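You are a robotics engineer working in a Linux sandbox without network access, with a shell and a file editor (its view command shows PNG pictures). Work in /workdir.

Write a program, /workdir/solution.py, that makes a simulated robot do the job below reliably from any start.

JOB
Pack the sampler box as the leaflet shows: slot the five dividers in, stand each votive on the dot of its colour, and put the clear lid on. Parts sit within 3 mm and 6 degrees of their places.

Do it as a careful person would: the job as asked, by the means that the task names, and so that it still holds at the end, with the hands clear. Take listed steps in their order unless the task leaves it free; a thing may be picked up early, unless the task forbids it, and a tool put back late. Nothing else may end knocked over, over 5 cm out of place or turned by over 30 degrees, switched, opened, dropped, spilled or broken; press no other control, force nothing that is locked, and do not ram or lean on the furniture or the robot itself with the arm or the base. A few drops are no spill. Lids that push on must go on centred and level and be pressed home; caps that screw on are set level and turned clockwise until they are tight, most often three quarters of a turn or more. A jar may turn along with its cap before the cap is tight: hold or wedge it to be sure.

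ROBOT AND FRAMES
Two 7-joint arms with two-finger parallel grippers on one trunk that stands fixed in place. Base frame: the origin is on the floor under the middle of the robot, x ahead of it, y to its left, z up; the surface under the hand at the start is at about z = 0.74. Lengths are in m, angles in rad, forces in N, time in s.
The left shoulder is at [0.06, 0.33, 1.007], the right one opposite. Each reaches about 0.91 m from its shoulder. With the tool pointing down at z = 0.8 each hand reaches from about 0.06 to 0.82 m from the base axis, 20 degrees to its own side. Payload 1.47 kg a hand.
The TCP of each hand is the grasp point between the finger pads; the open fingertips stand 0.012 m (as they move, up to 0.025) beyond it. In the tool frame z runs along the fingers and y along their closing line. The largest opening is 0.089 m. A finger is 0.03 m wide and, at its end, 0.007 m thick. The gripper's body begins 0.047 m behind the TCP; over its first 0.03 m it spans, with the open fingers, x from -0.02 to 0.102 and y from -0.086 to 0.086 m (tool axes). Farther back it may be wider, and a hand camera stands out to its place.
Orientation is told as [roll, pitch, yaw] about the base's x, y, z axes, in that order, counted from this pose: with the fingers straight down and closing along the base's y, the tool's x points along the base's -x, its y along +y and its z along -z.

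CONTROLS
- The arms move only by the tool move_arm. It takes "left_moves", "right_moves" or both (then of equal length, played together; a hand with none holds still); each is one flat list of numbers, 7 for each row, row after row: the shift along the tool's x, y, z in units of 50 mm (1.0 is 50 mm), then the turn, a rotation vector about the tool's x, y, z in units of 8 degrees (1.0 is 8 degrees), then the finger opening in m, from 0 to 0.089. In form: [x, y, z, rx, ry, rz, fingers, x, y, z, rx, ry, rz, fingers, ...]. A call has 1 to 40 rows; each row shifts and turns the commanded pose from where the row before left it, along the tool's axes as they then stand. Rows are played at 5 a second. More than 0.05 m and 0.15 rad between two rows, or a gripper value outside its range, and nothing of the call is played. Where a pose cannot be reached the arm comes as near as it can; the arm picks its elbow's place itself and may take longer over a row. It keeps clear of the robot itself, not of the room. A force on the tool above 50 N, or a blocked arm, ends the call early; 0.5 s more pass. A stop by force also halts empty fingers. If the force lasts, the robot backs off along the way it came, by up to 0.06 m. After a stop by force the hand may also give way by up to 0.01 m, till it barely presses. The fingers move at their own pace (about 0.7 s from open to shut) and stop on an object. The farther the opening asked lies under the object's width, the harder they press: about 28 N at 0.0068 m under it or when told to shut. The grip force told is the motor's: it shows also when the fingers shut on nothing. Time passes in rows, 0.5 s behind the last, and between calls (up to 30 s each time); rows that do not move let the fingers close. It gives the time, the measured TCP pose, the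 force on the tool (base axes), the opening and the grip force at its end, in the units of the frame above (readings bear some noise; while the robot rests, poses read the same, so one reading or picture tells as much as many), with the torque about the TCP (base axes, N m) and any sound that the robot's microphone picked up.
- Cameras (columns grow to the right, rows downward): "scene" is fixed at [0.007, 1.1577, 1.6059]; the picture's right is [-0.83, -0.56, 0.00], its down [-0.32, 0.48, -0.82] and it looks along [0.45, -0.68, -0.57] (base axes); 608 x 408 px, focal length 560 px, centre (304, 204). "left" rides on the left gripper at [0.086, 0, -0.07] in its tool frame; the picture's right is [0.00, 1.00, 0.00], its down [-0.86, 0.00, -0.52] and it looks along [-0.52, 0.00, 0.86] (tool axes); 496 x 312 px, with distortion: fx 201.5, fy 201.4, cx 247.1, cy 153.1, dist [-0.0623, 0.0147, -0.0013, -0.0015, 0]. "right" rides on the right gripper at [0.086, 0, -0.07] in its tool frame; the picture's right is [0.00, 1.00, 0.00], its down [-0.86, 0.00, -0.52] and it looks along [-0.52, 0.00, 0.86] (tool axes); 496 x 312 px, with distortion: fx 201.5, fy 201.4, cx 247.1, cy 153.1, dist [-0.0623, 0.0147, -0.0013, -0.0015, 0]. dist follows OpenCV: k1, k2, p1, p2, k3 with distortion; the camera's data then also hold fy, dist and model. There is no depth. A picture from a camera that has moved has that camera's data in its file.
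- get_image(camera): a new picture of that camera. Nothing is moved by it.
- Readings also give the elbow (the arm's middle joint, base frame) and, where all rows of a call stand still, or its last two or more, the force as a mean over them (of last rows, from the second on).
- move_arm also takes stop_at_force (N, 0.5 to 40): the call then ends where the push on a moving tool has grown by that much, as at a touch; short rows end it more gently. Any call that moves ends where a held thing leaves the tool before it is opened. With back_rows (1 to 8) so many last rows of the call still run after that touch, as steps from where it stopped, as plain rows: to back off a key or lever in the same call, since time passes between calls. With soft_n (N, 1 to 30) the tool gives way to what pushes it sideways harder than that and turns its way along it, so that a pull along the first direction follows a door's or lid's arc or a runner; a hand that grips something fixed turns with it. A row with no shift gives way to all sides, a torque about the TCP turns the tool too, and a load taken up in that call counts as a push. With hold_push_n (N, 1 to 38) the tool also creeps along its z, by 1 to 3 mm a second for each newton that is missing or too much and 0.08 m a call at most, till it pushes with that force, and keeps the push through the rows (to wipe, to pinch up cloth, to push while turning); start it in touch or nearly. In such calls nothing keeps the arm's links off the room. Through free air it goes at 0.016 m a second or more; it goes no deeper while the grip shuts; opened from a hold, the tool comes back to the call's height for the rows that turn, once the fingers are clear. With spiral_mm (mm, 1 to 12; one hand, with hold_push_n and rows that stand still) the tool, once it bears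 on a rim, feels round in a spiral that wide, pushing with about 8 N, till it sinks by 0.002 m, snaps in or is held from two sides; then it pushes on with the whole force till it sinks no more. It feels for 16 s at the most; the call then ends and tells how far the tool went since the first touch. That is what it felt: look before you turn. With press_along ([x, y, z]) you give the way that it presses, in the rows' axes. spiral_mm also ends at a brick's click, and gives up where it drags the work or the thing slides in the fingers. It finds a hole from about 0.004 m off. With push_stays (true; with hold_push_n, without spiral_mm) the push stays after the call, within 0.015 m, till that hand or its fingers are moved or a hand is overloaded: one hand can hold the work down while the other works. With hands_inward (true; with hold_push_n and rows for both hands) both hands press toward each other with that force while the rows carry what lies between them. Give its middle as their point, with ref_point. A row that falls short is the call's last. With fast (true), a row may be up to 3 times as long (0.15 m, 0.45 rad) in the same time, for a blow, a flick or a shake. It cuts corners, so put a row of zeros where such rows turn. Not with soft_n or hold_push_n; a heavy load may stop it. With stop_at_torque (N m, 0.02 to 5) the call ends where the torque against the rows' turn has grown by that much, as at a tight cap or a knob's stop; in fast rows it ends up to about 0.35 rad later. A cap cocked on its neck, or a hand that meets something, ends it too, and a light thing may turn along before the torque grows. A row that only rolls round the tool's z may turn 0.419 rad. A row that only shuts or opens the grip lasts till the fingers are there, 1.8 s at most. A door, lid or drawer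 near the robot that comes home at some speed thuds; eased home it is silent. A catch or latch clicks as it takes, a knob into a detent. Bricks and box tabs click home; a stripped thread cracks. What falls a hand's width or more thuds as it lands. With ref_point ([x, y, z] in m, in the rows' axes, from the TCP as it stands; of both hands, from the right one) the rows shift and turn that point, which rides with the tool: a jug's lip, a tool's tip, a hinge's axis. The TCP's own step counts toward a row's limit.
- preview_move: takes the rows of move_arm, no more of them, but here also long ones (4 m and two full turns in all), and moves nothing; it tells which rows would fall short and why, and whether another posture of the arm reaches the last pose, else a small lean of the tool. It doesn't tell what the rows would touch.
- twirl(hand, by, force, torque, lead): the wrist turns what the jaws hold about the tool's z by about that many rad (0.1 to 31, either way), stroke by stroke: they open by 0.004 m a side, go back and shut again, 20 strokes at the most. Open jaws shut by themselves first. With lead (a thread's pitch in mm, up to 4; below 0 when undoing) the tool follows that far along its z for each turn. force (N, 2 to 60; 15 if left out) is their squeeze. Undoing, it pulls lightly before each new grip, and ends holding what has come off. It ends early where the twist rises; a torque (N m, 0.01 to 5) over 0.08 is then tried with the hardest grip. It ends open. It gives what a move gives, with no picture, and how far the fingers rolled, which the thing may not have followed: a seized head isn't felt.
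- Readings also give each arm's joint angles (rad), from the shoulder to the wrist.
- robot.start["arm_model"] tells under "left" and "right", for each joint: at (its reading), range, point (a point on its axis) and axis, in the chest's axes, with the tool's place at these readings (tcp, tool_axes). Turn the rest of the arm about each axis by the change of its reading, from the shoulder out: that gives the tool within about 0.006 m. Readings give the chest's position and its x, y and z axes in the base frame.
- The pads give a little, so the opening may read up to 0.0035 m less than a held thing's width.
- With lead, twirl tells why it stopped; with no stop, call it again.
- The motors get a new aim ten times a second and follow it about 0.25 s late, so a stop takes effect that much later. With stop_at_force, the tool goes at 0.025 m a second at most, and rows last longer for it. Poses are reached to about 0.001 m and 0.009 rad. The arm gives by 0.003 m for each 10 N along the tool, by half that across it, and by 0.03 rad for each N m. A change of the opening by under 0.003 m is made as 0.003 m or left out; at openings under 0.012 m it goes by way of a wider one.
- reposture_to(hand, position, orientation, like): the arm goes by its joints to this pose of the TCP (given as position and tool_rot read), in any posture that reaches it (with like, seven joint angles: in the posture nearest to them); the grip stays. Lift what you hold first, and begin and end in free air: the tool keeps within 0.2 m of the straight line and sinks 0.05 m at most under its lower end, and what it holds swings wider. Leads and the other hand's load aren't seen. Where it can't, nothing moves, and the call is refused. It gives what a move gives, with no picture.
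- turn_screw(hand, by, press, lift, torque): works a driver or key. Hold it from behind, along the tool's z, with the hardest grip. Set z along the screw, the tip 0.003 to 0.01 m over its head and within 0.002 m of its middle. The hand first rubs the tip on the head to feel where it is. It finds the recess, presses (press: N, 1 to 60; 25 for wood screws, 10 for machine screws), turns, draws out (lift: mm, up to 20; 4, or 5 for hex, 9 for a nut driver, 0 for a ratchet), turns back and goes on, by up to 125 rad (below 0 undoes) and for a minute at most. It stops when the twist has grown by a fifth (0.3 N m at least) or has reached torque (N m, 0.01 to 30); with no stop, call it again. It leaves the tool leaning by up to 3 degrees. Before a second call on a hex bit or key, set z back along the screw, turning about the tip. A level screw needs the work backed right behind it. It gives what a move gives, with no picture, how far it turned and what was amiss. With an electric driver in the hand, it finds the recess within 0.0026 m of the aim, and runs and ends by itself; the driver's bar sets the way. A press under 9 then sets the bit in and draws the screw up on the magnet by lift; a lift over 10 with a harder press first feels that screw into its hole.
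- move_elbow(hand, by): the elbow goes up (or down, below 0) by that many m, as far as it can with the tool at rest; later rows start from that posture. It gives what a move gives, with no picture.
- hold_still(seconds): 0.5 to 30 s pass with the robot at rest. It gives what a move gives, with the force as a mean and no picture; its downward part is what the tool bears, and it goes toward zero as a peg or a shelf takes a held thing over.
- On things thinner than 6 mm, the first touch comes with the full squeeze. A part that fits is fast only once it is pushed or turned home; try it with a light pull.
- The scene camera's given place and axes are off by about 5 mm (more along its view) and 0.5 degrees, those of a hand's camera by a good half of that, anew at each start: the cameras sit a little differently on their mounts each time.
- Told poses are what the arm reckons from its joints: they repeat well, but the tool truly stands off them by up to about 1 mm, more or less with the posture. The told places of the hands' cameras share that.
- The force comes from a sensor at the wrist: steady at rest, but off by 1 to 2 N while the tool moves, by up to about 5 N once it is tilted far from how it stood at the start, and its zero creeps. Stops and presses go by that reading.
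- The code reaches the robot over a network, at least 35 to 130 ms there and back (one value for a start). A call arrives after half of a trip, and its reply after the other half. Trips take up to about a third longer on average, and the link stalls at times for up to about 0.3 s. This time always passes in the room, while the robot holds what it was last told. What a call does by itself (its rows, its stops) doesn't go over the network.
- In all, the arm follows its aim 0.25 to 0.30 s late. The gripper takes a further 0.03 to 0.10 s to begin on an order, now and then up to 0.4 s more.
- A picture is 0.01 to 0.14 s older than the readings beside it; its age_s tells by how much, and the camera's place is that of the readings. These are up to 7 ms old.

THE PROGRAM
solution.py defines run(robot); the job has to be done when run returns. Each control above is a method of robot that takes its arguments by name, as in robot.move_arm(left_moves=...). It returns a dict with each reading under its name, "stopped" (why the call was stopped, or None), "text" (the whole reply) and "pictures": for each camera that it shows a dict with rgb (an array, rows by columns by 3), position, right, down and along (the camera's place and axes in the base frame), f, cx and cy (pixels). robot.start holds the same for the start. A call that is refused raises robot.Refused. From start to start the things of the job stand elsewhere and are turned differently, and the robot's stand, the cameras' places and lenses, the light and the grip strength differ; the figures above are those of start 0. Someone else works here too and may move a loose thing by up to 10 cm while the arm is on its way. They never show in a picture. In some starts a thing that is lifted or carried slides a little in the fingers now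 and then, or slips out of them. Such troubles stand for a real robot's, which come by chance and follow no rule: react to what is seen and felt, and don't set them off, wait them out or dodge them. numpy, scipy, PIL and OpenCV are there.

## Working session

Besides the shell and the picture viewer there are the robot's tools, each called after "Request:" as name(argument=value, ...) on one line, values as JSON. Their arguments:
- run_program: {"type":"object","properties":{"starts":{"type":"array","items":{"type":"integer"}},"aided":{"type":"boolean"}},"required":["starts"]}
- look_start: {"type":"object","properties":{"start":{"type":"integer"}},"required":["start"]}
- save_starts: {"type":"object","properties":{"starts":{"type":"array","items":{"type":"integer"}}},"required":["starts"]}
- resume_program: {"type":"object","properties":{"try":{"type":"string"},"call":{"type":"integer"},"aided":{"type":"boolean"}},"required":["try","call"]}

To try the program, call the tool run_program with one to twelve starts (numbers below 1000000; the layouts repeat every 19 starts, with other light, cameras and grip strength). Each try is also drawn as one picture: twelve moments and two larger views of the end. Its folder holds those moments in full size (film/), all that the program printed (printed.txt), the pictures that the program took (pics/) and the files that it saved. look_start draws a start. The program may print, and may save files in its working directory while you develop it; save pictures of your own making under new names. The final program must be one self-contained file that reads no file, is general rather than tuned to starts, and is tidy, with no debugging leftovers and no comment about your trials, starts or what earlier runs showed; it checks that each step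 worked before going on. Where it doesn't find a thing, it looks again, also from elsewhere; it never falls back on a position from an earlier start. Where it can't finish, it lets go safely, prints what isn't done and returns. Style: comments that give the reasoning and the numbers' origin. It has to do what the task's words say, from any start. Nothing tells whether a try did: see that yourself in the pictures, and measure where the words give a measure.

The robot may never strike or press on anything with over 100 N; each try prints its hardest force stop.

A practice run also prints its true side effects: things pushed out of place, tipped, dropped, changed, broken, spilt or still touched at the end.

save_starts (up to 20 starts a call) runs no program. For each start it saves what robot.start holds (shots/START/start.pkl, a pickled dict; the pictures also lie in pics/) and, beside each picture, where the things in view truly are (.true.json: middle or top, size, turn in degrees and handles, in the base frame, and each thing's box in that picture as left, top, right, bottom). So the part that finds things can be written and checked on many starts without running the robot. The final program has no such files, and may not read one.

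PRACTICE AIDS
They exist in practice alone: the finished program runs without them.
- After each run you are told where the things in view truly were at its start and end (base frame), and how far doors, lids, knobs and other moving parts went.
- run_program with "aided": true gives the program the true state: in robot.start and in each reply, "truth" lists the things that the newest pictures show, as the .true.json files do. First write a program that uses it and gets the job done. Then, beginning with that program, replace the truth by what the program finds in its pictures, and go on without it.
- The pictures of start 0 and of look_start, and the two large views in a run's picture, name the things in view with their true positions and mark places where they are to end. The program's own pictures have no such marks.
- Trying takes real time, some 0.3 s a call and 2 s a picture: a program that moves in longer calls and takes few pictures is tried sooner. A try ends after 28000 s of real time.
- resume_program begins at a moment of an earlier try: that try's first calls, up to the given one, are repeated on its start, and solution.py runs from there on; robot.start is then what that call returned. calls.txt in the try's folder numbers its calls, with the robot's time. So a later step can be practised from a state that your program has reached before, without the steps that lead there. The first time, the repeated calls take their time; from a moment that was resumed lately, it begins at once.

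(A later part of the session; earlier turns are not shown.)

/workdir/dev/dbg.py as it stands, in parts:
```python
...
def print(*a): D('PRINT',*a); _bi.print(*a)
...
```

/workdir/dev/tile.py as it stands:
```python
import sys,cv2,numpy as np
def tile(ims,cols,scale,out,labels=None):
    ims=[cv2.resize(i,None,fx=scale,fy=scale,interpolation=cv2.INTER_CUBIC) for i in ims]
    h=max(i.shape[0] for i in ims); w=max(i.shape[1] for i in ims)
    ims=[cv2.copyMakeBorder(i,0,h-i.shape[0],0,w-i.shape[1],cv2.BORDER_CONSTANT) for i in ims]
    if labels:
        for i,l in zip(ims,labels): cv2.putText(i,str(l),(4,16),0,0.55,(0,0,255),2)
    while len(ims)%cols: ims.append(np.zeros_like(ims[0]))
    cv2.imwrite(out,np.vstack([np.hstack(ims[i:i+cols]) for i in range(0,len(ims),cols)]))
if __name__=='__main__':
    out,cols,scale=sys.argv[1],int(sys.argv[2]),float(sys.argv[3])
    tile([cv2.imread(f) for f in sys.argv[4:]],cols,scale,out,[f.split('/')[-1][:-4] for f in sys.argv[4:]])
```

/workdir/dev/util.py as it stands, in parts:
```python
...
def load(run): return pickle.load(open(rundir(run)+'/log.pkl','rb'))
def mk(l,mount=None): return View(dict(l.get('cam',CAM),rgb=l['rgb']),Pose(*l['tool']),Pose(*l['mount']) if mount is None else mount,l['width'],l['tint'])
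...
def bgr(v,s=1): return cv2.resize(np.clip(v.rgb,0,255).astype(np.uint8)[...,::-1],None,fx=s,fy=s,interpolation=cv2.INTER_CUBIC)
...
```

Request:
run_program(starts=[11,12,13,14,15,16,17,18], aided=true)

```text
start 11: the program ran to its end; ended at 54 s after 30 calls; force stops 0; side effects: none; picture: runs/011_start11/film.png
truly, at the start (base frame, m): sampler box middle [0.558, -0.056, 0.757], turned -90.0 degrees; long divider middle [0.619, -0.323, 0.762], turned -90.0 degrees; long divider middle [0.588, -0.323, 0.762], turned -90.0 degrees; short divider middle [0.557, -0.323, 0.762], turned -90.0 degrees; short divider middle [0.526, -0.323, 0.762], turned -90.0 degrees; short divider middle [0.495, -0.323, 0.762], turned -90.0 degrees; votive middle [0.577, 0.27, 0.773], turned -90.0 degrees; votive middle [0.658, 0.344, 0.765], turned -76.0 degrees; votive middle [0.51, 0.203, 0.773], turned -90.0 degrees; votive middle [0.644, 0.27, 0.773], turned -90.0 degrees; votive middle [0.711, 0.136, 0.773], turned -90.0 degrees; votive middle [0.577, 0.203, 0.773], turned -90.0 degrees; votive middle [0.805, 0.355, 0.765], turned -18.0 degrees; votive middle [0.51, 0.136, 0.773], turned -90.0 degrees; votive middle [0.644, 0.203, 0.773], turned -90.0 degrees; votive middle [0.51, 0.27, 0.773], turned -90.0 degrees
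truly, at the end (base frame, m): sampler box middle [0.558, -0.056, 0.757], turned -90.0 degrees; long divider middle [0.619, -0.323, 0.762], turned -90.0 degrees; long divider middle [0.588, -0.323, 0.762], turned -90.0 degrees; short divider middle [0.557, -0.323, 0.762], turned -90.0 degrees; short divider middle [0.526, -0.323, 0.762], turned -90.0 degrees; short divider middle [0.495, -0.323, 0.762], turned -90.0 degrees; votive middle [0.577, 0.27, 0.773], turned -90.0 degrees; votive middle [0.658, 0.344, 0.765], turned -76.0 degrees; votive middle [0.51, 0.203, 0.773], turned -90.0 degrees; votive middle [0.644, 0.27, 0.773], turned -90.0 degrees; votive middle [0.711, 0.136, 0.773], turned -90.0 degrees; votive middle [0.577, 0.203, 0.773], turned -90.0 degrees; votive middle [0.805, 0.355, 0.765], turned -18.0 degrees; votive middle [0.51, 0.136, 0.773], turned -90.0 degrees; votive middle [0.644, 0.203, 0.773], turned -90.0 degrees; votive middle [0.51, 0.27, 0.773], turned -90.0 degrees

start 12: the program crashed; ended at 20 s after 10 calls; force stops 0; side effects: none; picture: runs/011_start12/film.png
truly, at the start (base frame, m): sampler box middle [0.596, -0.088, 0.757], turned -10.0 degrees; long divider middle [0.669, -0.373, 0.762], turned -90.0 degrees; long divider middle [0.638, -0.373, 0.762], turned -90.0 degrees; short divider middle [0.607, -0.373, 0.762], turned -90.0 degrees; short divider middle [0.576, -0.373, 0.762], turned -90.0 degrees; short divider middle [0.545, -0.373, 0.762], turned -90.0 degrees; votive middle [0.626, 0.22, 0.773], turned -90.0 degrees; votive middle [0.732, 0.073, 0.773], turned 5.0 degrees; votive middle [0.559, 0.153, 0.773], turned -90.0 degrees; votive middle [0.693, 0.22, 0.773], turned -90.0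 degrees; votive middle [0.877, 0.268, 0.765], turned 13.0 degrees; votive middle [0.626, 0.153, 0.773], turned -90.0 degrees; votive middle [0.769, 0.335, 0.765], turned 81.0 degrees; votive middle [0.559, 0.086, 0.773], turned -90.0 degrees; votive middle [0.693, 0.153, 0.773], turned -90.0 degrees; votive middle [0.559, 0.22, 0.773], turned -90.0 degrees
truly, at the end (base frame, m): sampler box middle [0.596, -0.088, 0.757], turned -10.0 degrees; long divider middle [0.669, -0.373, 0.762], turned -90.0 degrees; long divider middle [0.638, -0.373, 0.762], turned -90.0 degrees; short divider middle [0.607, -0.373, 0.762], turned -90.0 degrees; short divider middle [0.576, -0.373, 0.762], turned -90.0 degrees; short divider middle [0.545, -0.373, 0.762], turned -90.0 degrees; votive middle [0.626, 0.22, 0.773], turned -90.0 degrees; votive middle [0.732, 0.073, 0.773], turned 5.0 degrees; votive middle [0.559, 0.153, 0.773], turned -90.0 degrees; votive middle [0.693, 0.22, 0.773], turned -90.0 degrees; votive middle [0.877, 0.268, 0.765], turned 13.0 degrees; votive middle [0.626, 0.153, 0.773], turned -90.0 degrees; votive middle [0.769, 0.335, 0.765], turned 81.0 degrees; votive middle [0.559, 0.086, 0.773], turned -90.0 degrees; votive middle [0.693, 0.153, 0.773], turned -90.0 degrees; votive middle [0.559, 0.22, 0.773], turned -90.0 degrees
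Traceback (most recent call last):
  File "solution.py", line 699, in run
    try: _run(_Spy(robot))
         ~~~~^^^^^^^^^^^^^
  File "solution.py", line 651, in run
    L.move(L.viewpoint(box@[0,0,FLOOR],d,tw)); views.append(L.look())
    ~~~~~~^^^^^^^^^^^^^^^^^^^^^^^^^^^^^^^^^^^
  File "solution.py", line 594, in move
    raise Trouble(f"the {self.side} arm: {stopped}")
<run_path>.Trouble: the left arm: fell short

start 13: the program ran to its end; ended at 54 s after 30 calls; force stops 0; side effects: none; picture: runs/011_start13/film.png
truly, at the start (base frame, m): sampler box middle [0.497, 0.058, 0.757], turned 163.0 degrees; long divider middle [0.619, -0.223, 0.762], turned -90.0 degrees; long divider middle [0.588, -0.223, 0.762], turned -90.0 degrees; short divider middle [0.557, -0.223, 0.762], turned -90.0 degrees; short divider middle [0.526, -0.223, 0.762], turned -90.0 degrees; short divider middle [0.495, -0.223, 0.762], turned -90.0 degrees; votive middle [0.576, 0.37, 0.773], turned -90.0 degrees; votive middle [0.643, 0.236, 0.773], turned -90.0 degrees; votive middle [0.509, 0.303, 0.773], turned -90.0 degrees; votive middle [0.643, 0.37, 0.773], turned -90.0 degrees; votive middle [0.726, 0.22, 0.773], turned 131.0 degrees; votive middle [0.576, 0.303, 0.773], turned -90.0 degrees; votive middle [0.654, 0.455, 0.765], turned 70.0 degrees; votive middle [0.509, 0.236, 0.773], turned -90.0 degrees; votive middle [0.643, 0.303, 0.773], turned -90.0 degrees; votive middle [0.509, 0.37, 0.773], turned -90.0 degrees
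truly, at the end (base frame, m): sampler box middle [0.497, 0.058, 0.757], turned 163.0 degrees; long divider middle [0.619, -0.223, 0.762], turned -90.0 degrees; long divider middle [0.588, -0.223, 0.762], turned -90.0 degrees; short divider middle [0.557, -0.223, 0.762], turned -90.0 degrees; short divider middle [0.526, -0.223, 0.762], turned -90.0 degrees; short divider middle [0.495, -0.223, 0.762], turned -90.0 degrees; votive middle [0.576, 0.37, 0.773], turned -90.0 degrees; votive middle [0.643, 0.236, 0.773], turned -90.0 degrees; votive middle [0.509, 0.303, 0.773], turned -90.0 degrees; votive middle [0.643, 0.37, 0.773], turned -90.0 degrees; votive middle [0.726, 0.22, 0.773], turned 131.0 degrees; votive middle [0.576, 0.303, 0.773], turned -90.0 degrees; votive middle [0.654, 0.455, 0.765], turned 70.0 degrees; votive middle [0.509, 0.236, 0.773], turned -90.0 degrees; votive middle [0.643, 0.303, 0.773], turned -90.0 degrees; votive middle [0.509, 0.37, 0.773], turned -90.0 degrees

start 14: the program ran to its end; ended at 55 s after 30 calls; force stops 0; side effects: none; picture: runs/011_start14/film.png
truly, at the start (base frame, m): sampler box middle [0.612, -0.098, 0.757], turned -81.0 degrees; long divider middle [0.719, -0.373, 0.762], turned -90.0 degrees; long divider middle [0.688, -0.373, 0.762], turned -90.0 degrees; short divider middle [0.657, -0.373, 0.762], turned -90.0 degrees; short divider middle [0.626, -0.373, 0.762], turned -90.0 degrees; short divider middle [0.595, -0.373, 0.762], turned -90.0 degrees; votive middle [0.676, 0.22, 0.773], turned -90.0 degrees; votive middle [0.904, 0.276, 0.765], turned 71.0 degrees; votive middle [0.609, 0.153, 0.773], turned -90.0 degrees; votive middle [0.743, 0.22, 0.773],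 turned -90.0 degrees; votive middle [0.76, 0.059, 0.773], turned 158.0 degrees; votive middle [0.676, 0.153, 0.773], turned -90.0 degrees; votive middle [0.654, 0.34, 0.765], turned 9.0 degrees; votive middle [0.609, 0.086, 0.773], turned -90.0 degrees; votive middle [0.743, 0.153, 0.773], turned -90.0 degrees; votive middle [0.609, 0.22, 0.773], turned -90.0 degrees
truly, at the end (base frame, m): sampler box middle [0.612, -0.098, 0.757], turned -81.0 degrees; long divider middle [0.719, -0.373, 0.762], turned -90.0 degrees; long divider middle [0.688, -0.373, 0.762], turned -90.0 degrees; short divider middle [0.657, -0.373, 0.762], turned -90.0 degrees; short divider middle [0.626, -0.373, 0.762], turned -90.0 degrees; short divider middle [0.595, -0.373, 0.762], turned -90.0 degrees; votive middle [0.676, 0.22, 0.773], turned -90.0 degrees; votive middle [0.904, 0.276, 0.765], turned 71.0 degrees; votive middle [0.609, 0.153, 0.773], turned -90.0 degrees; votive middle [0.743, 0.22, 0.773], turned -90.0 degrees; votive middle [0.76, 0.059, 0.773], turned 158.0 degrees; votive middle [0.676, 0.153, 0.773], turned -90.0 degrees; votive middle [0.654, 0.34, 0.765], turned 9.0 degrees; votive middle [0.609, 0.086, 0.773], turned -90.0 degrees; votive middle [0.743, 0.153, 0.773], turned -90.0 degrees; votive middle [0.609, 0.22, 0.773], turned -90.0 degrees

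start 15: the program ran to its end; ended at 56 s after 30 calls; force stops 0; side effects: none; picture: runs/011_start15/film.png
truly, at the start (base frame, m): sampler box middle [0.552, -0.137, 0.757], turned 177.0 degrees; long divider middle [0.669, -0.423, 0.762], turned -90.0 degrees; long divider middle [0.638, -0.423, 0.762], turned -90.0 degrees; short divider middle [0.607, -0.423, 0.762], turned -90.0 degrees; short divider middle [0.576, -0.423, 0.762], turned -90.0 degrees; short divider middle [0.545, -0.423, 0.762], turned -90.0 degrees; votive middle [0.626, 0.17, 0.773], turned -90.0 degrees; votive middle [0.693, 0.036, 0.773], turned -90.0 degrees; votive middle [0.559, 0.103, 0.773], turned -90.0 degrees; votive middle [0.693, 0.17, 0.773], turned -90.0 degrees; votive middle [0.76, 0.057, 0.773], turned 54.0 degrees; votive middle [0.626, 0.103, 0.773], turned -90.0 degrees; votive middle [0.666, 0.29, 0.765], turned 32.0 degrees; votive middle [0.559, 0.036, 0.773], turned -90.0 degrees; votive middle [0.693, 0.103, 0.773], turned -90.0 degrees; votive middle [0.559, 0.17, 0.773], turned -90.0 degrees
truly, at the end (base frame, m): sampler box middle [0.552, -0.137, 0.757], turned 177.0 degrees; long divider middle [0.669, -0.423, 0.762], turned -90.0 degrees; long divider middle [0.638, -0.423, 0.762], turned -90.0 degrees; short divider middle [0.607, -0.423, 0.762], turned -90.0 degrees; short divider middle [0.576, -0.423, 0.762], turned -90.0 degrees; short divider middle [0.545, -0.423, 0.762], turned -90.0 degrees; votive middle [0.626, 0.17, 0.773], turned -90.0 degrees; votive middle [0.693, 0.036, 0.773], turned -90.0 degrees; votive middle [0.559, 0.103, 0.773], turned -90.0 degrees; votive middle [0.693, 0.17, 0.773], turned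 -90.0 degrees; votive middle [0.76, 0.057, 0.773], turned 54.0 degrees; votive middle [0.626, 0.103, 0.773], turned -90.0 degrees; votive middle [0.666, 0.29, 0.765], turned 32.0 degrees; votive middle [0.559, 0.036, 0.773], turned -90.0 degrees; votive middle [0.693, 0.103, 0.773], turned -90.0 degrees; votive middle [0.559, 0.17, 0.773], turned -90.0 degrees

start 16: the program ran to its end; ended at 55 s after 30 calls; force stops 0; side effects: none; picture: runs/011_start16/film.png
truly, at the start (base frame, m): sampler box middle [0.639, -0.119, 0.757], turned 174.0 degrees; long divider middle [0.669, -0.373, 0.762], turned -90.0 degrees; long divider middle [0.638, -0.373, 0.762], turned -90.0 degrees; short divider middle [0.607, -0.373, 0.762], turned -90.0 degrees; short divider middle [0.576, -0.373, 0.762], turned -90.0 degrees; short divider middle [0.545, -0.373, 0.762], turned -90.0 degrees; votive middle [0.618, 0.221, 0.773], turned -89.0 degrees; votive middle [0.736, 0.067, 0.773], turned -41.0 degrees; votive middle [0.553, 0.153, 0.773], turned -89.0 degrees; votive middle [0.685, 0.223, 0.773], turned -89.0 degrees; votive middle [0.687, 0.335, 0.765], turned -65.0 degrees; votive middle [0.62, 0.154, 0.773], turned -89.0 degrees; votive middle [0.766, 0.309, 0.765], turned 139.0 degrees; votive middle [0.554, 0.086, 0.773], turned -89.0 degrees; votive middle [0.687, 0.156, 0.773], turned -89.0 degrees; votive middle [0.551, 0.22, 0.773], turned -89.0 degrees
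truly, at the end (base frame, m): sampler box middle [0.639, -0.119, 0.757], turned 174.0 degrees; long divider middle [0.669, -0.373, 0.762], turned -90.0 degrees; long divider middle [0.638, -0.373, 0.762], turned -90.0 degrees; short divider middle [0.607, -0.373, 0.762], turned -90.0 degrees; short divider middle [0.576, -0.373, 0.762], turned -90.0 degrees; short divider middle [0.545, -0.373, 0.762], turned -90.0 degrees; votive middle [0.618, 0.221, 0.773], turned -89.0 degrees; votive middle [0.736, 0.067, 0.773], turned -41.0 degrees; votive middle [0.553, 0.153, 0.773], turned -89.0 degrees; votive middle [0.685, 0.223, 0.773], turned -89.0 degrees; votive middle [0.687, 0.335, 0.765], turned -65.0 degrees; votive middle [0.62, 0.154, 0.773], turned -89.0 degrees; votive middle [0.766, 0.309, 0.765], turned 139.0 degrees; votive middle [0.554, 0.086, 0.773], turned -89.0 degrees; votive middle [0.687, 0.156, 0.773], turned -89.0 degrees; votive middle [0.551, 0.22, 0.773], turned -89.0 degrees

start 17: the program ran to its end; ended at 59 s after 30 calls; force stops 0; side effects: none; picture: runs/011_start17/film.png
truly, at the start (base frame, m): sampler box middle [0.656, -0.037, 0.757], turned 167.0 degrees; long divider middle [0.67, -0.325, 0.762], turned -86.0 degrees; long divider middle [0.639, -0.327, 0.762], turned -86.0 degrees; short divider middle [0.608, -0.33, 0.762], turned -86.0 degrees; short divider middle [0.577, -0.332, 0.762], turned -86.0 degrees; short divider middle [0.546, -0.334, 0.762], turned -86.0 degrees; votive middle [0.626, 0.27, 0.773], turned -90.0 degrees; votive middle [0.693, 0.136, 0.773], turned -90.0 degrees; votive middle [0.559, 0.203, 0.773], turned -90.0 degrees; votive middle [0.693, 0.27, 0.773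], turned -90.0 degrees; votive middle [0.76, 0.136, 0.773], turned -90.0 degrees; votive middle [0.626, 0.203, 0.773], turned -90.0 degrees; votive middle [0.818, 0.35, 0.765], turned -109.0 degrees; votive middle [0.559, 0.136, 0.773], turned -90.0 degrees; votive middle [0.693, 0.203, 0.773], turned -90.0 degrees; votive middle [0.559, 0.27, 0.773], turned -90.0 degrees
truly, at the end (base frame, m): sampler box middle [0.656, -0.037, 0.757], turned 167.0 degrees; long divider middle [0.67, -0.325, 0.762], turned -86.0 degrees; long divider middle [0.639, -0.327, 0.762], turned -86.0 degrees; short divider middle [0.608, -0.33, 0.762], turned -86.0 degrees; short divider middle [0.577, -0.332, 0.762], turned -86.0 degrees; short divider middle [0.546, -0.334, 0.762], turned -86.0 degrees; votive middle [0.626, 0.27, 0.773], turned -90.0 degrees; votive middle [0.693, 0.136, 0.773], turned -90.0 degrees; votive middle [0.559, 0.203, 0.773], turned -90.0 degrees; votive middle [0.693, 0.27, 0.773], turned -90.0 degrees; votive middle [0.76, 0.136, 0.773], turned -90.0 degrees; votive middle [0.626, 0.203, 0.773], turned -90.0 degrees; votive middle [0.818, 0.35, 0.765], turned -109.0 degrees; votive middle [0.559, 0.136, 0.773], turned -90.0 degrees; votive middle [0.693, 0.203, 0.773], turned -90.0 degrees; votive middle [0.559, 0.27, 0.773], turned -90.0 degrees

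start 18: the program ran to its end; ended at 56 s after 30 calls; force stops 0; side effects: none; picture: runs/011_start18/film.png
truly, at the start (base frame, m): sampler box middle [0.656, -0.057, 0.757], turned 174.0 degrees; long divider middle [0.669, -0.323, 0.762], turned -90.0 degrees; long divider middle [0.638, -0.323, 0.762], turned -90.0 degrees; short divider middle [0.607, -0.323, 0.762], turned -90.0 degrees; short divider middle [0.576, -0.323, 0.762], turned -90.0 degrees; short divider middle [0.545, -0.323, 0.762], turned -90.0 degrees; votive middle [0.626, 0.27, 0.773], turned -90.0 degrees; votive middle [0.693, 0.136, 0.773], turned -90.0 degrees; votive middle [0.559, 0.203, 0.773], turned -90.0 degrees; votive middle [0.693, 0.27, 0.773], turned -90.0 degrees; votive middle [0.856, 0.316, 0.765], turned 62.0 degrees; votive middle [0.626, 0.203, 0.773], turned -90.0 degrees; votive middle [0.788, 0.142, 0.773], turned -4.0 degrees; votive middle [0.559, 0.136, 0.773], turned -90.0 degrees; votive middle [0.693, 0.203, 0.773], turned -90.0 degrees; votive middle [0.559, 0.27, 0.773], turned -90.0 degrees
truly, at the end (base frame, m): sampler box middle [0.656, -0.057, 0.757], turned 174.0 degrees; long divider middle [0.669, -0.323, 0.762], turned -90.0 degrees; long divider middle [0.638, -0.323, 0.762], turned -90.0 degrees; short divider middle [0.607, -0.323, 0.762], turned -90.0 degrees; short divider middle [0.576, -0.323, 0.762], turned -90.0 degrees; short divider middle [0.545, -0.323, 0.762], turned -90.0 degrees; votive middle [0.626, 0.27, 0.773], turned -90.0 degrees; votive middle [0.693, 0.136, 0.773], turned -90.0 degrees; votive middle [0.559, 0.203, 0.773], turned -90.0 degrees; votive middle [0.693, 0.27, 0.773],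 turned -90.0 degrees; votive middle [0.856, 0.316, 0.765], turned 62.0 degrees; votive middle [0.626, 0.203, 0.773], turned -90.0 degrees; votive middle [0.788, 0.142, 0.773], turned -4.0 degrees; votive middle [0.559, 0.136, 0.773], turned -90.0 degrees; votive middle [0.693, 0.203, 0.773], turned -90.0 degrees; votive middle [0.559, 0.27, 0.773], turned -90.0 degrees
```

```bash
cd /workdir; for d in runs/01[01]*; do echo $d; grep -h -E "mount|fell|stopped" $d/dbg.txt | cut -c1-250 | sed 's/doubt.*//'; done
```

```text
runs/010_start10
mount [-0.72  1.72 -1.48  2.16 -1.34 -3.3 ] (523.0 -132.3 0.0 | 0.00 0.00 2.52) sup 0.97 n 1256 
mount [-0.32  0.99 -3.84 -2.6  -4.01  2.74] (522.6 -132.6 0.0 | 0.00 0.00 2.10) sup 0.98 n 1251 
runs/010_start3
mount [-2.02 -0.38  1.43 -0.71  1.12  0.38] (523.0 -90.4 0.0 | 0.00 0.00 92.01) sup 0.98 n 1276 
mount [ 1.88 -1.81  2.22 -7.02  0.65 -6.03] (525.4 -90.8 0.0 | 0.00 0.00 92.18) sup 0.98 n 1245 
runs/010_start4
mount [-1.11 -0.8  -4.03 -2.4   4.16  3.66] (551.8 57.9 0.0 | 0.00 0.00 2.50) sup 0.99 n 1282 
mount [ 2.57 -0.49  6.85 -2.94 -4.05  5.33] (551.0 57.0 0.0 | 0.00 0.00 2.08) sup 0.99 n 1249 
runs/010_start5
mount [ 0.63 -3.44 -0.82  7.01  8.54 -2.62] (546.7 108.2 0.0 | 0.00 0.00 94.38) sup 0.97 n 1211 
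mount [ 0.08  1.15 -1.87 -7.61 10.15 -2.42] (545.9 109.3 0.0 | 0.00 0.00 94.46) sup 0.99 n 1283 
runs/010_start6
mount [-1.22 -0.56  4.02 -1.85  1.13 -6.1 ] (626.8 36.5 0.0 | 0.00 0.00 87.09) sup 0.97 n 1220 
mount [ -0.24  -2.56   1.25 -11.16   8.13  -6.13] (626.8 34.8 0.0 | 0.00 0.00 86.95) sup 0.95 n 1216 
runs/010_start7
mount [ 1.4  -1.65  3.73 -2.91  8.43  0.17] (583.3 31.9 0.0 | 0.00 0.00 4.10) sup 0.99 n 1265 
mount [ 1.55  1.53  3.77 -1.92  3.21 -1.14] (583.8 34.0 0.0 | 0.00 0.00 4.04) sup 0.99 n 1250 
runs/010_start8
mount [-3.45  1.68 -0.96  3.08  6.01 -2.29] (554.3 -44.6 0.0 | 0.00 0.00 100.80) sup 0.99 n 1282 
mount [ -0.94  -4.02   1.05   0.13   8.46 -10.6 ] (554.5 -44.7 0.0 | 0.00 0.00 101.10) sup 0.97 n 1236 
runs/010_start9
  mv l n=11 t=20.3 p=[583.3, -45.4, 924.3] miss=[-1.0, -8.5, -3.9] [-0.6, 0.7, -3.9] F=[0.1, -0.1, 0.0] w=0.0890/0 el=[0.34, 0.3, 1.11] q=[3.1, -1.2, -1.6, 1.2, -1.2, 1.6, 1.3] fell short 
runs/011_start11
mount [ 1.66 -1.27 -0.35 -3.26  0.57  2.91] (556.7 -56.5 0.0 | 0.00 0.00 90.36) sup 0.99 n 1288 
mount [-0.81 -1.96 -1.78 -1.37  5.69 -6.73] (558.9 -55.2 0.0 | 0.00 0.00 90.69) sup 0.96 n 1238 
runs/011_start12
  mv l n=11 t=20.3 p=[588.2, -50.0, 936.3] miss=[-11.1, -36.4, -15.9] [-2.0, 2.1, -14.8] F=[0.3, 0.3, -0.3] w=0.0888/0 el=[0.33, 0.3, 1.12] q=[3.1, -1.2, -1.7, 1.2, -1.2, 1.6, 1.4] fell short 
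runs/011_start13
mount [ 2.96  1.87  2.42 -3.18  7.85 -5.65] (496.6 59.8 0.0 | 0.00 0.00 163.35) sup 0.96 n 1238 
mount [-1.76 -5.09  1.29 -1.68 -3.99 -2.14] (497.5 59.7 0.0 | 0.00 0.00 162.91) sup 0.98 n 1243 
runs/011_start14
mount [-0.52  3.29 -5.57 -0.51 -3.74 -3.12] (610.1 -97.3 0.0 | 0.00 0.00 98.38) sup 0.97 n 1262 
mount [ 3.05  2.1   1.46 -4.62 -0.52  1.73] (612.1 -97.0 0.0 | 0.00 0.00 98.38) sup 0.97 n 1216 
runs/011_start15
mount [ 1.14 -0.85 -5.13 -2.73  4.27  3.27] (550.7 -136.3 0.0 | 0.00 0.00 176.90) sup 0.96 n 1267 
mount [-1.36  0.72 -6.04 -8.84  1.08  1.51] (552.7 -136.9 0.0 | 0.00 0.00 177.22) sup 0.99 n 1272 
runs/011_start16
mount [ 0.99  2.41 -2.27 -1.84  0.48 -1.51] (639.1 -119.2 0.0 | 0.00 0.00 174.10) sup 0.96 n 1245 
mount [ 0.52  1.08 -1.38 -0.59 -6.58  3.71] (639.0 -119.6 0.0 | 0.00 0.00 173.95) sup 0.98 n 1257 
runs/011_start17
mount [ 0.72  1.37 -1.25 -3.75 -0.04  1.18] (655.7 -35.6 0.0 | 0.00 0.00 166.30) sup 0.96 n 1236 
mount [-0.11  0.64 -2.51 -3.35  1.19 -5.97] (655.9 -36.7 0.0 | 0.00 0.00 166.64) sup 0.98 n 1256 
runs/011_start18
mount [-1.62  0.49  7.15 -6.15  6.1   3.53] (656.6 -57.6 0.0 | 0.00 0.00 173.72) sup 0.97 n 1237 
mount [ 1.2  -4.38 -0.68 -3.25  2.19 -6.7 ] (656.3 -57.2 0.0 | 0.00 0.00 174.42) sup 0.98 n 1264 
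```

```bash
cd /workdir; grep mv runs/010_start9/dbg.txt | sed 's/miss.*w=/w=/'; echo; grep mv runs/010_start8/dbg.txt | sed 's/miss.*w=/w=/'; python3 -c "
import pickle,numpy as np
np.set_printoptions(precision=3,suppress=True)
s=pickle.load(open('shots/9/start.pkl','rb'))
for side in ('left','right'):
    m=s['arm_model'][side]
    for i in range(7): print(side,i,m['at'][i],m['range'][i],np.array(m['point'][i]),np.array(m['axis'][i]))
    print(m['tcp'],m['tool_axes'])
"
```

```text
  mv r n=20 t=4.7 p=[300.1, -360.4, 1020.0] w=0.0890/0 el=[-0.12, -0.34, 1.24] q=[0.0, -0.8, -0.1, 2.6, -0.1, 1.4, -0.7]  
  mv l n=15 t=8.3 p=[625.2, 357.0, 1027.2] w=0.0890/0 el=[0.2, 0.41, 1.25] q=[2.3, -0.5, -2.1, 1.5, -0.4, 1.4, -1.2]  
  mv l n=13 t=11.7 p=[657.3, 330.5, 1008.5] w=0.0890/0 el=[0.24, 0.39, 1.24] q=[2.6, -0.5, -2.4, 1.3, -0.4, 1.4, 0.2]  
  mv l n=12 t=14.9 p=[628.9, 263.2, 1026.9] w=0.0890/0 el=[0.22, 0.37, 1.26] q=[2.7, -0.4, -2.4, 1.4, -0.3, 1.4, 1.7]  
  mv l n=8 t=17.2 p=[553.9, 48.1, 981.4] w=0.0890/0 el=[0.19, 0.34, 1.28] q=[2.7, -0.3, -2.1, 1.8, -0.4, 1.0, 1.8]  
  mv l n=11 t=20.3 p=[583.3, -45.4, 924.3] w=0.0890/0 el=[0.34, 0.3, 1.11] q=[3.1, -1.2, -1.6, 1.2, -1.2, 1.6, 1.3] fell short 

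  mv r n=20 t=4.7 p=[298.7, -359.6, 1020.4] w=0.0889/0 el=[-0.12, -0.44, 1.22] q=[0.4, -0.9, -0.4, 2.6, -0.3, 1.5, -0.4]  
  mv l n=15 t=8.3 p=[625.3, 356.4, 1027.1] w=0.0889/0 el=[0.21, 0.45, 1.24] q=[2.2, -0.6, -1.9, 1.4, -0.6, 1.5, -1.1]  
  mv l n=13 t=11.7 p=[657.2, 329.6, 1008.3] w=0.0889/0 el=[0.24, 0.41, 1.23] q=[2.5, -0.6, -2.2, 1.3, -0.5, 1.4, 0.3]  
  mv l n=12 t=14.8 p=[628.9, 263.0, 1027.3] w=0.0889/0 el=[0.22, 0.37, 1.26] q=[2.7, -0.4, -2.4, 1.4, -0.3, 1.4, 1.7]  
  mv l n=8 t=17.1 p=[554.1, 47.8, 981.4] w=0.0889/0 el=[0.19, 0.34, 1.28] q=[2.7, -0.3, -2.1, 1.8, -0.3, 1.0, 1.8]  
  mv l n=11 t=20.3 p=[560.9, -42.1, 919.9] w=0.0889/0 el=[0.31, 0.3, 1.17] q=[3.1, -0.9, -1.9, 1.3, -0.9, 1.4, 1.1]  
  mv l n=13 t=23.7 p=[555.1, -28.7, 875.0] w=0.0889/0 el=[0.33, 0.33, 1.13] q=[2.9, -1.1, -1.8, 1.5, -1.1, 1.4, -0.2]  
  mv l n=11 t=26.6 p=[561.7, -40.3, 901.5] w=0.0889/0 el=[0.33, 0.32, 1.12] q=[3.0, -1.1, -1.7, 1.4, -1.1, 1.5, -1.4]  
  mv l n=18 t=31.5 p=[299.9, 450.2, 1020.1] w=0.0889/0 el=[-0.08, 0.57, 1.12] q=[0.9, -1.3, -0.7, 2.4, -0.8, 1.8, 0.1]  
  mv r n=16 t=35.4 p=[563.7, -50.6, 882.7] w=0.0889/0 el=[0.19, -0.2, 1.25] q=[0.9, 0.5, -0.5, 1.7, 0.3, 1.0, -2.2]  
  mv r n=12 t=38.5 p=[554.9, -41.9, 921.1] w=0.0889/0 el=[0.16, -0.19, 1.25] q=[1.1, 0.5, -0.7, 1.7, 0.3, 1.1, -0.9]  
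  mv r n=13 t=41.8 p=[540.7, -42.4, 875.7] w=0.0889/0 el=[0.15, -0.16, 1.23] q=[1.3, 0.6, -1.0, 1.8, 0.6, 1.1, 0.4]  
  mv r n=11 t=44.8 p=[553.3, -40.2, 902.0] w=0.0889/0 el=[0.14, -0.13, 1.21] q=[1.4, 0.7, -1.2, 1.7, 0.7, 1.2, 1.5]  
  mv r n=10 t=48.0 p=[604.0, -335.6, 982.4] w=0.0889/0 el=[0.2, -0.21, 1.24] q=[1.0, 0.6, -1.3, 1.7, 0.6, 1.4, 1.1]  
  mv r n=14 t=51.5 p=[737.7, -316.0, 934.5] w=0.0889/0 el=[0.32, -0.27, 1.15] q=[0.4, 0.9, -0.8, 0.9, 0.6, 1.5, -0.2]  
  mv r n=14 t=55.1 p=[734.9, -311.4, 934.7] w=0.0889/0 el=[0.31, -0.28, 1.16] q=[0.3, 0.9, -0.5, 0.9, 0.4, 1.4, -1.7]  
left 0 1.63293 [-3.05433, 3.05433] [0.06 0.33 0.  ] [ 0.  0. -1.]
left 1 -0.46129 [-2.02458, 2.05949] [0.06 0.33 0.  ] [ 0.998 -0.062  0.   ]
left 2 -1.1973 [-3.05433, 3.05433] [0.068 0.46  0.262] [-0.028 -0.444 -0.895]
left 3 2.06123 [-0.05236, 3.15905] [0.116 0.44  0.271] [ 0.416  0.809 -0.414]
left 4 -0.4468 [-3.05433, 3.05433] [0.421 0.269 0.243] [-0.789  0.548  0.279]
left 5 1.28666 [-1.65806, 3.10669] [0.421 0.269 0.243] [0.571 0.821 0.001]
left 6 -2.533 [-3.05433, 3.05433] [0.484 0.225 0.146] [-0.002  0.001  1.   ]
[0.4839, 0.2252, -0.004] [[-1.0, -0.0013, -0.0019], [-0.0013, 1.0, -0.0005], [0.0019, -0.0005, -1.0]]
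right 0 0.74613 [-3.05433, 3.05433] [ 0.06 -0.33  0.  ] [0. 0. 1.]
right 1 -0.14539 [-2.02458, 2.05949] [ 0.06 -0.33  0.  ] [-0.679  0.734  0.   ]
right 2 -0.23771 [-3.05433, 3.05433] [ 0.029 -0.359  0.29 ] [-0.106 -0.098  0.99 ]
right 3 1.98409 [-0.05236, 3.15905] [ 0.074 -0.334  0.297] [-0.489  0.872  0.034]
right 4 -0.0356 [-3.05433, 3.05433] [ 0.38  -0.162  0.28 ] [ 0.836  0.479 -0.269]
right 5 1.2994 [-1.65806, 3.10669] [ 0.38  -0.162  0.28 ] [-0.497  0.868 -0.   ]
right 6 -2.62079 [-3.05433, 3.05433] [ 0.446 -0.124  0.183] [-0. -0. -1.]
[0.4458, -0.1239, 0.0331] [[-1.0, 0.0002, 0.0002], [0.0002, 1.0, -0.0004], [-0.0002, -0.0004, -1.0]]
```

```bash
cd /workdir/dev; cat >> util.py <<'E'
def loads(n,pre=('009','010','011')):
    for p in pre:
        g=glob.glob(f'/workdir/runs/{p}_start{n}/log.pkl')
        if g: return pickle.load(open(g[0],'rb'))
E
python3 -c "
from util import *
ims=[];lab=[]
for n in (1,2,5,16):
    L=loads(n)
    for i in (0,1,2): ims.append(bgr(mk(L[i]))); lab.append(f'{n}:{i}')
tile(ims,3,1.2,'/workdir/v/a.png',lab)
L=loads(2)
for i in range(3): print([(t['name'][:6],t['centre'],t.get('tilt')) for t in L[i]['truth']])
print(L[0]['truth'][0])
"
```

```text
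[('sample', [0.586, -0.048, 0.757], 0), ('long d', [0.669, -0.323, 0.762], 0), ('long d', [0.638, -0.323, 0.762], 0), ('short ', [0.607, -0.323, 0.762], 0), ('short ', [0.576, -0.323, 0.762], 0), ('short ', [0.545, -0.323, 0.762], 0), ('votive', [0.627, 0.27, 0.773], 0), ('votive', [0.819, 0.199, 0.769], 47), ('votive', [0.56, 0.203, 0.773], 0), ('votive', [0.694, 0.27, 0.773], 0), ('votive', [0.776, 0.125, 0.773], 0), ('votive', [0.627, 0.203, 0.773], 0), ('votive', [0.779, 0.263, 0.773], 0), ('votive', [0.56, 0.136, 0.773], 0), ('votive', [0.694, 0.203, 0.773], 0), ('votive', [0.56, 0.27, 0.773], 0)]
[('sample', [0.586, -0.048, 0.757], 0), ('long d', [0.669, -0.323, 0.762], 0), ('long d', [0.638, -0.323, 0.762], 0), ('short ', [0.607, -0.323, 0.762], 0), ('short ', [0.576, -0.323, 0.762], 0), ('short ', [0.545, -0.323, 0.762], 0), ('votive', [0.627, 0.27, 0.773], 0), ('votive', [0.819, 0.199, 0.769], 47), ('votive', [0.56, 0.203, 0.773], 0), ('votive', [0.694, 0.27, 0.773], 0), ('votive', [0.776, 0.125, 0.773], 0), ('votive', [0.627, 0.203, 0.773], 0), ('votive', [0.779, 0.263, 0.773], 0), ('votive', [0.56, 0.136, 0.773], 0), ('votive', [0.694, 0.203, 0.773], 0), ('votive', [0.56, 0.27, 0.773], 0)]
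[('sample', [0.586, -0.048, 0.757], 0), ('long d', [0.669, -0.323, 0.762], 0), ('long d', [0.638, -0.323, 0.762], 0), ('short ', [0.607, -0.323, 0.762], 0), ('short ', [0.576, -0.323, 0.762], 0), ('short ', [0.545, -0.323, 0.762], 0), ('votive', [0.627, 0.27, 0.773], 0), ('votive', [0.819, 0.199, 0.769], 47), ('votive', [0.56, 0.203, 0.773], 0), ('votive', [0.694, 0.27, 0.773], 0), ('votive', [0.776, 0.125, 0.773], 0), ('votive', [0.627, 0.203, 0.773], 0), ('votive', [0.779, 0.263, 0.773], 0), ('votive', [0.56, 0.136, 0.773], 0), ('votive', [0.694, 0.203, 0.773], 0), ('votive', [0.56, 0.27, 0.773], 0)]
{'name': 'sampler box', 'centre': [0.586, -0.048, 0.757], 'size': [0.232, 0.18, 0.035], 'yaw': 175.0, 'tilt': 0, 'foot_top_z': [0.74, 0.775]}
```

View /workdir/v/a.png

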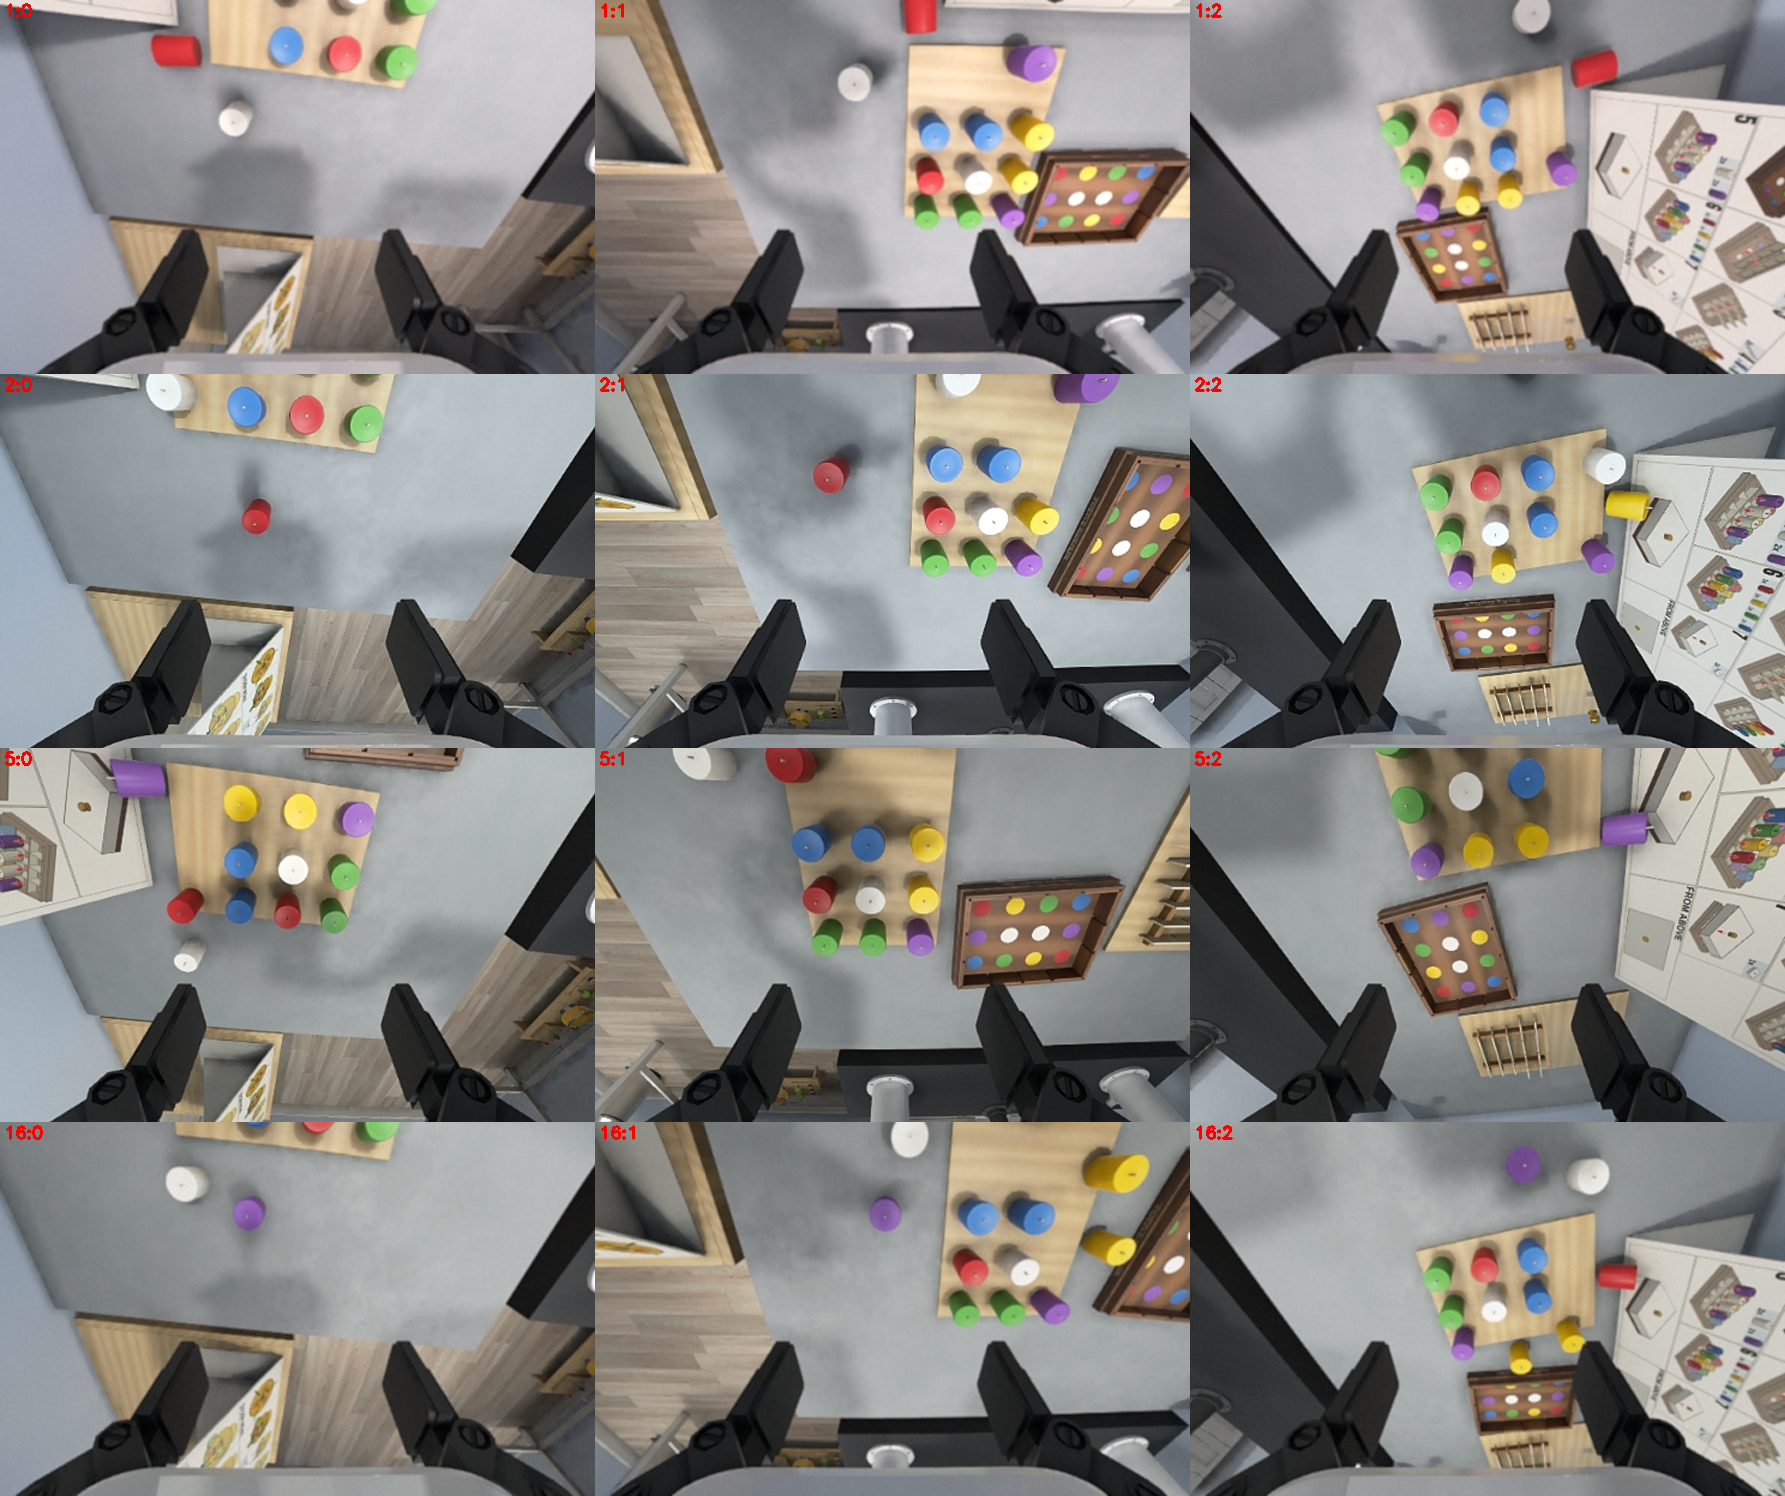

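```bash
cd /workdir/dev; python3 -c "
from util import *
ims=[];lab=[]
for n in (3,6,14,17):
    L=loads(n)
    for i in (11,12,13): ims.append(bgr(mk(L[i]))); lab.append(f'{n}:{i}')
tile(ims,3,1.3,'/workdir/v/a.png',lab)
"
```

```text
(no output)
```

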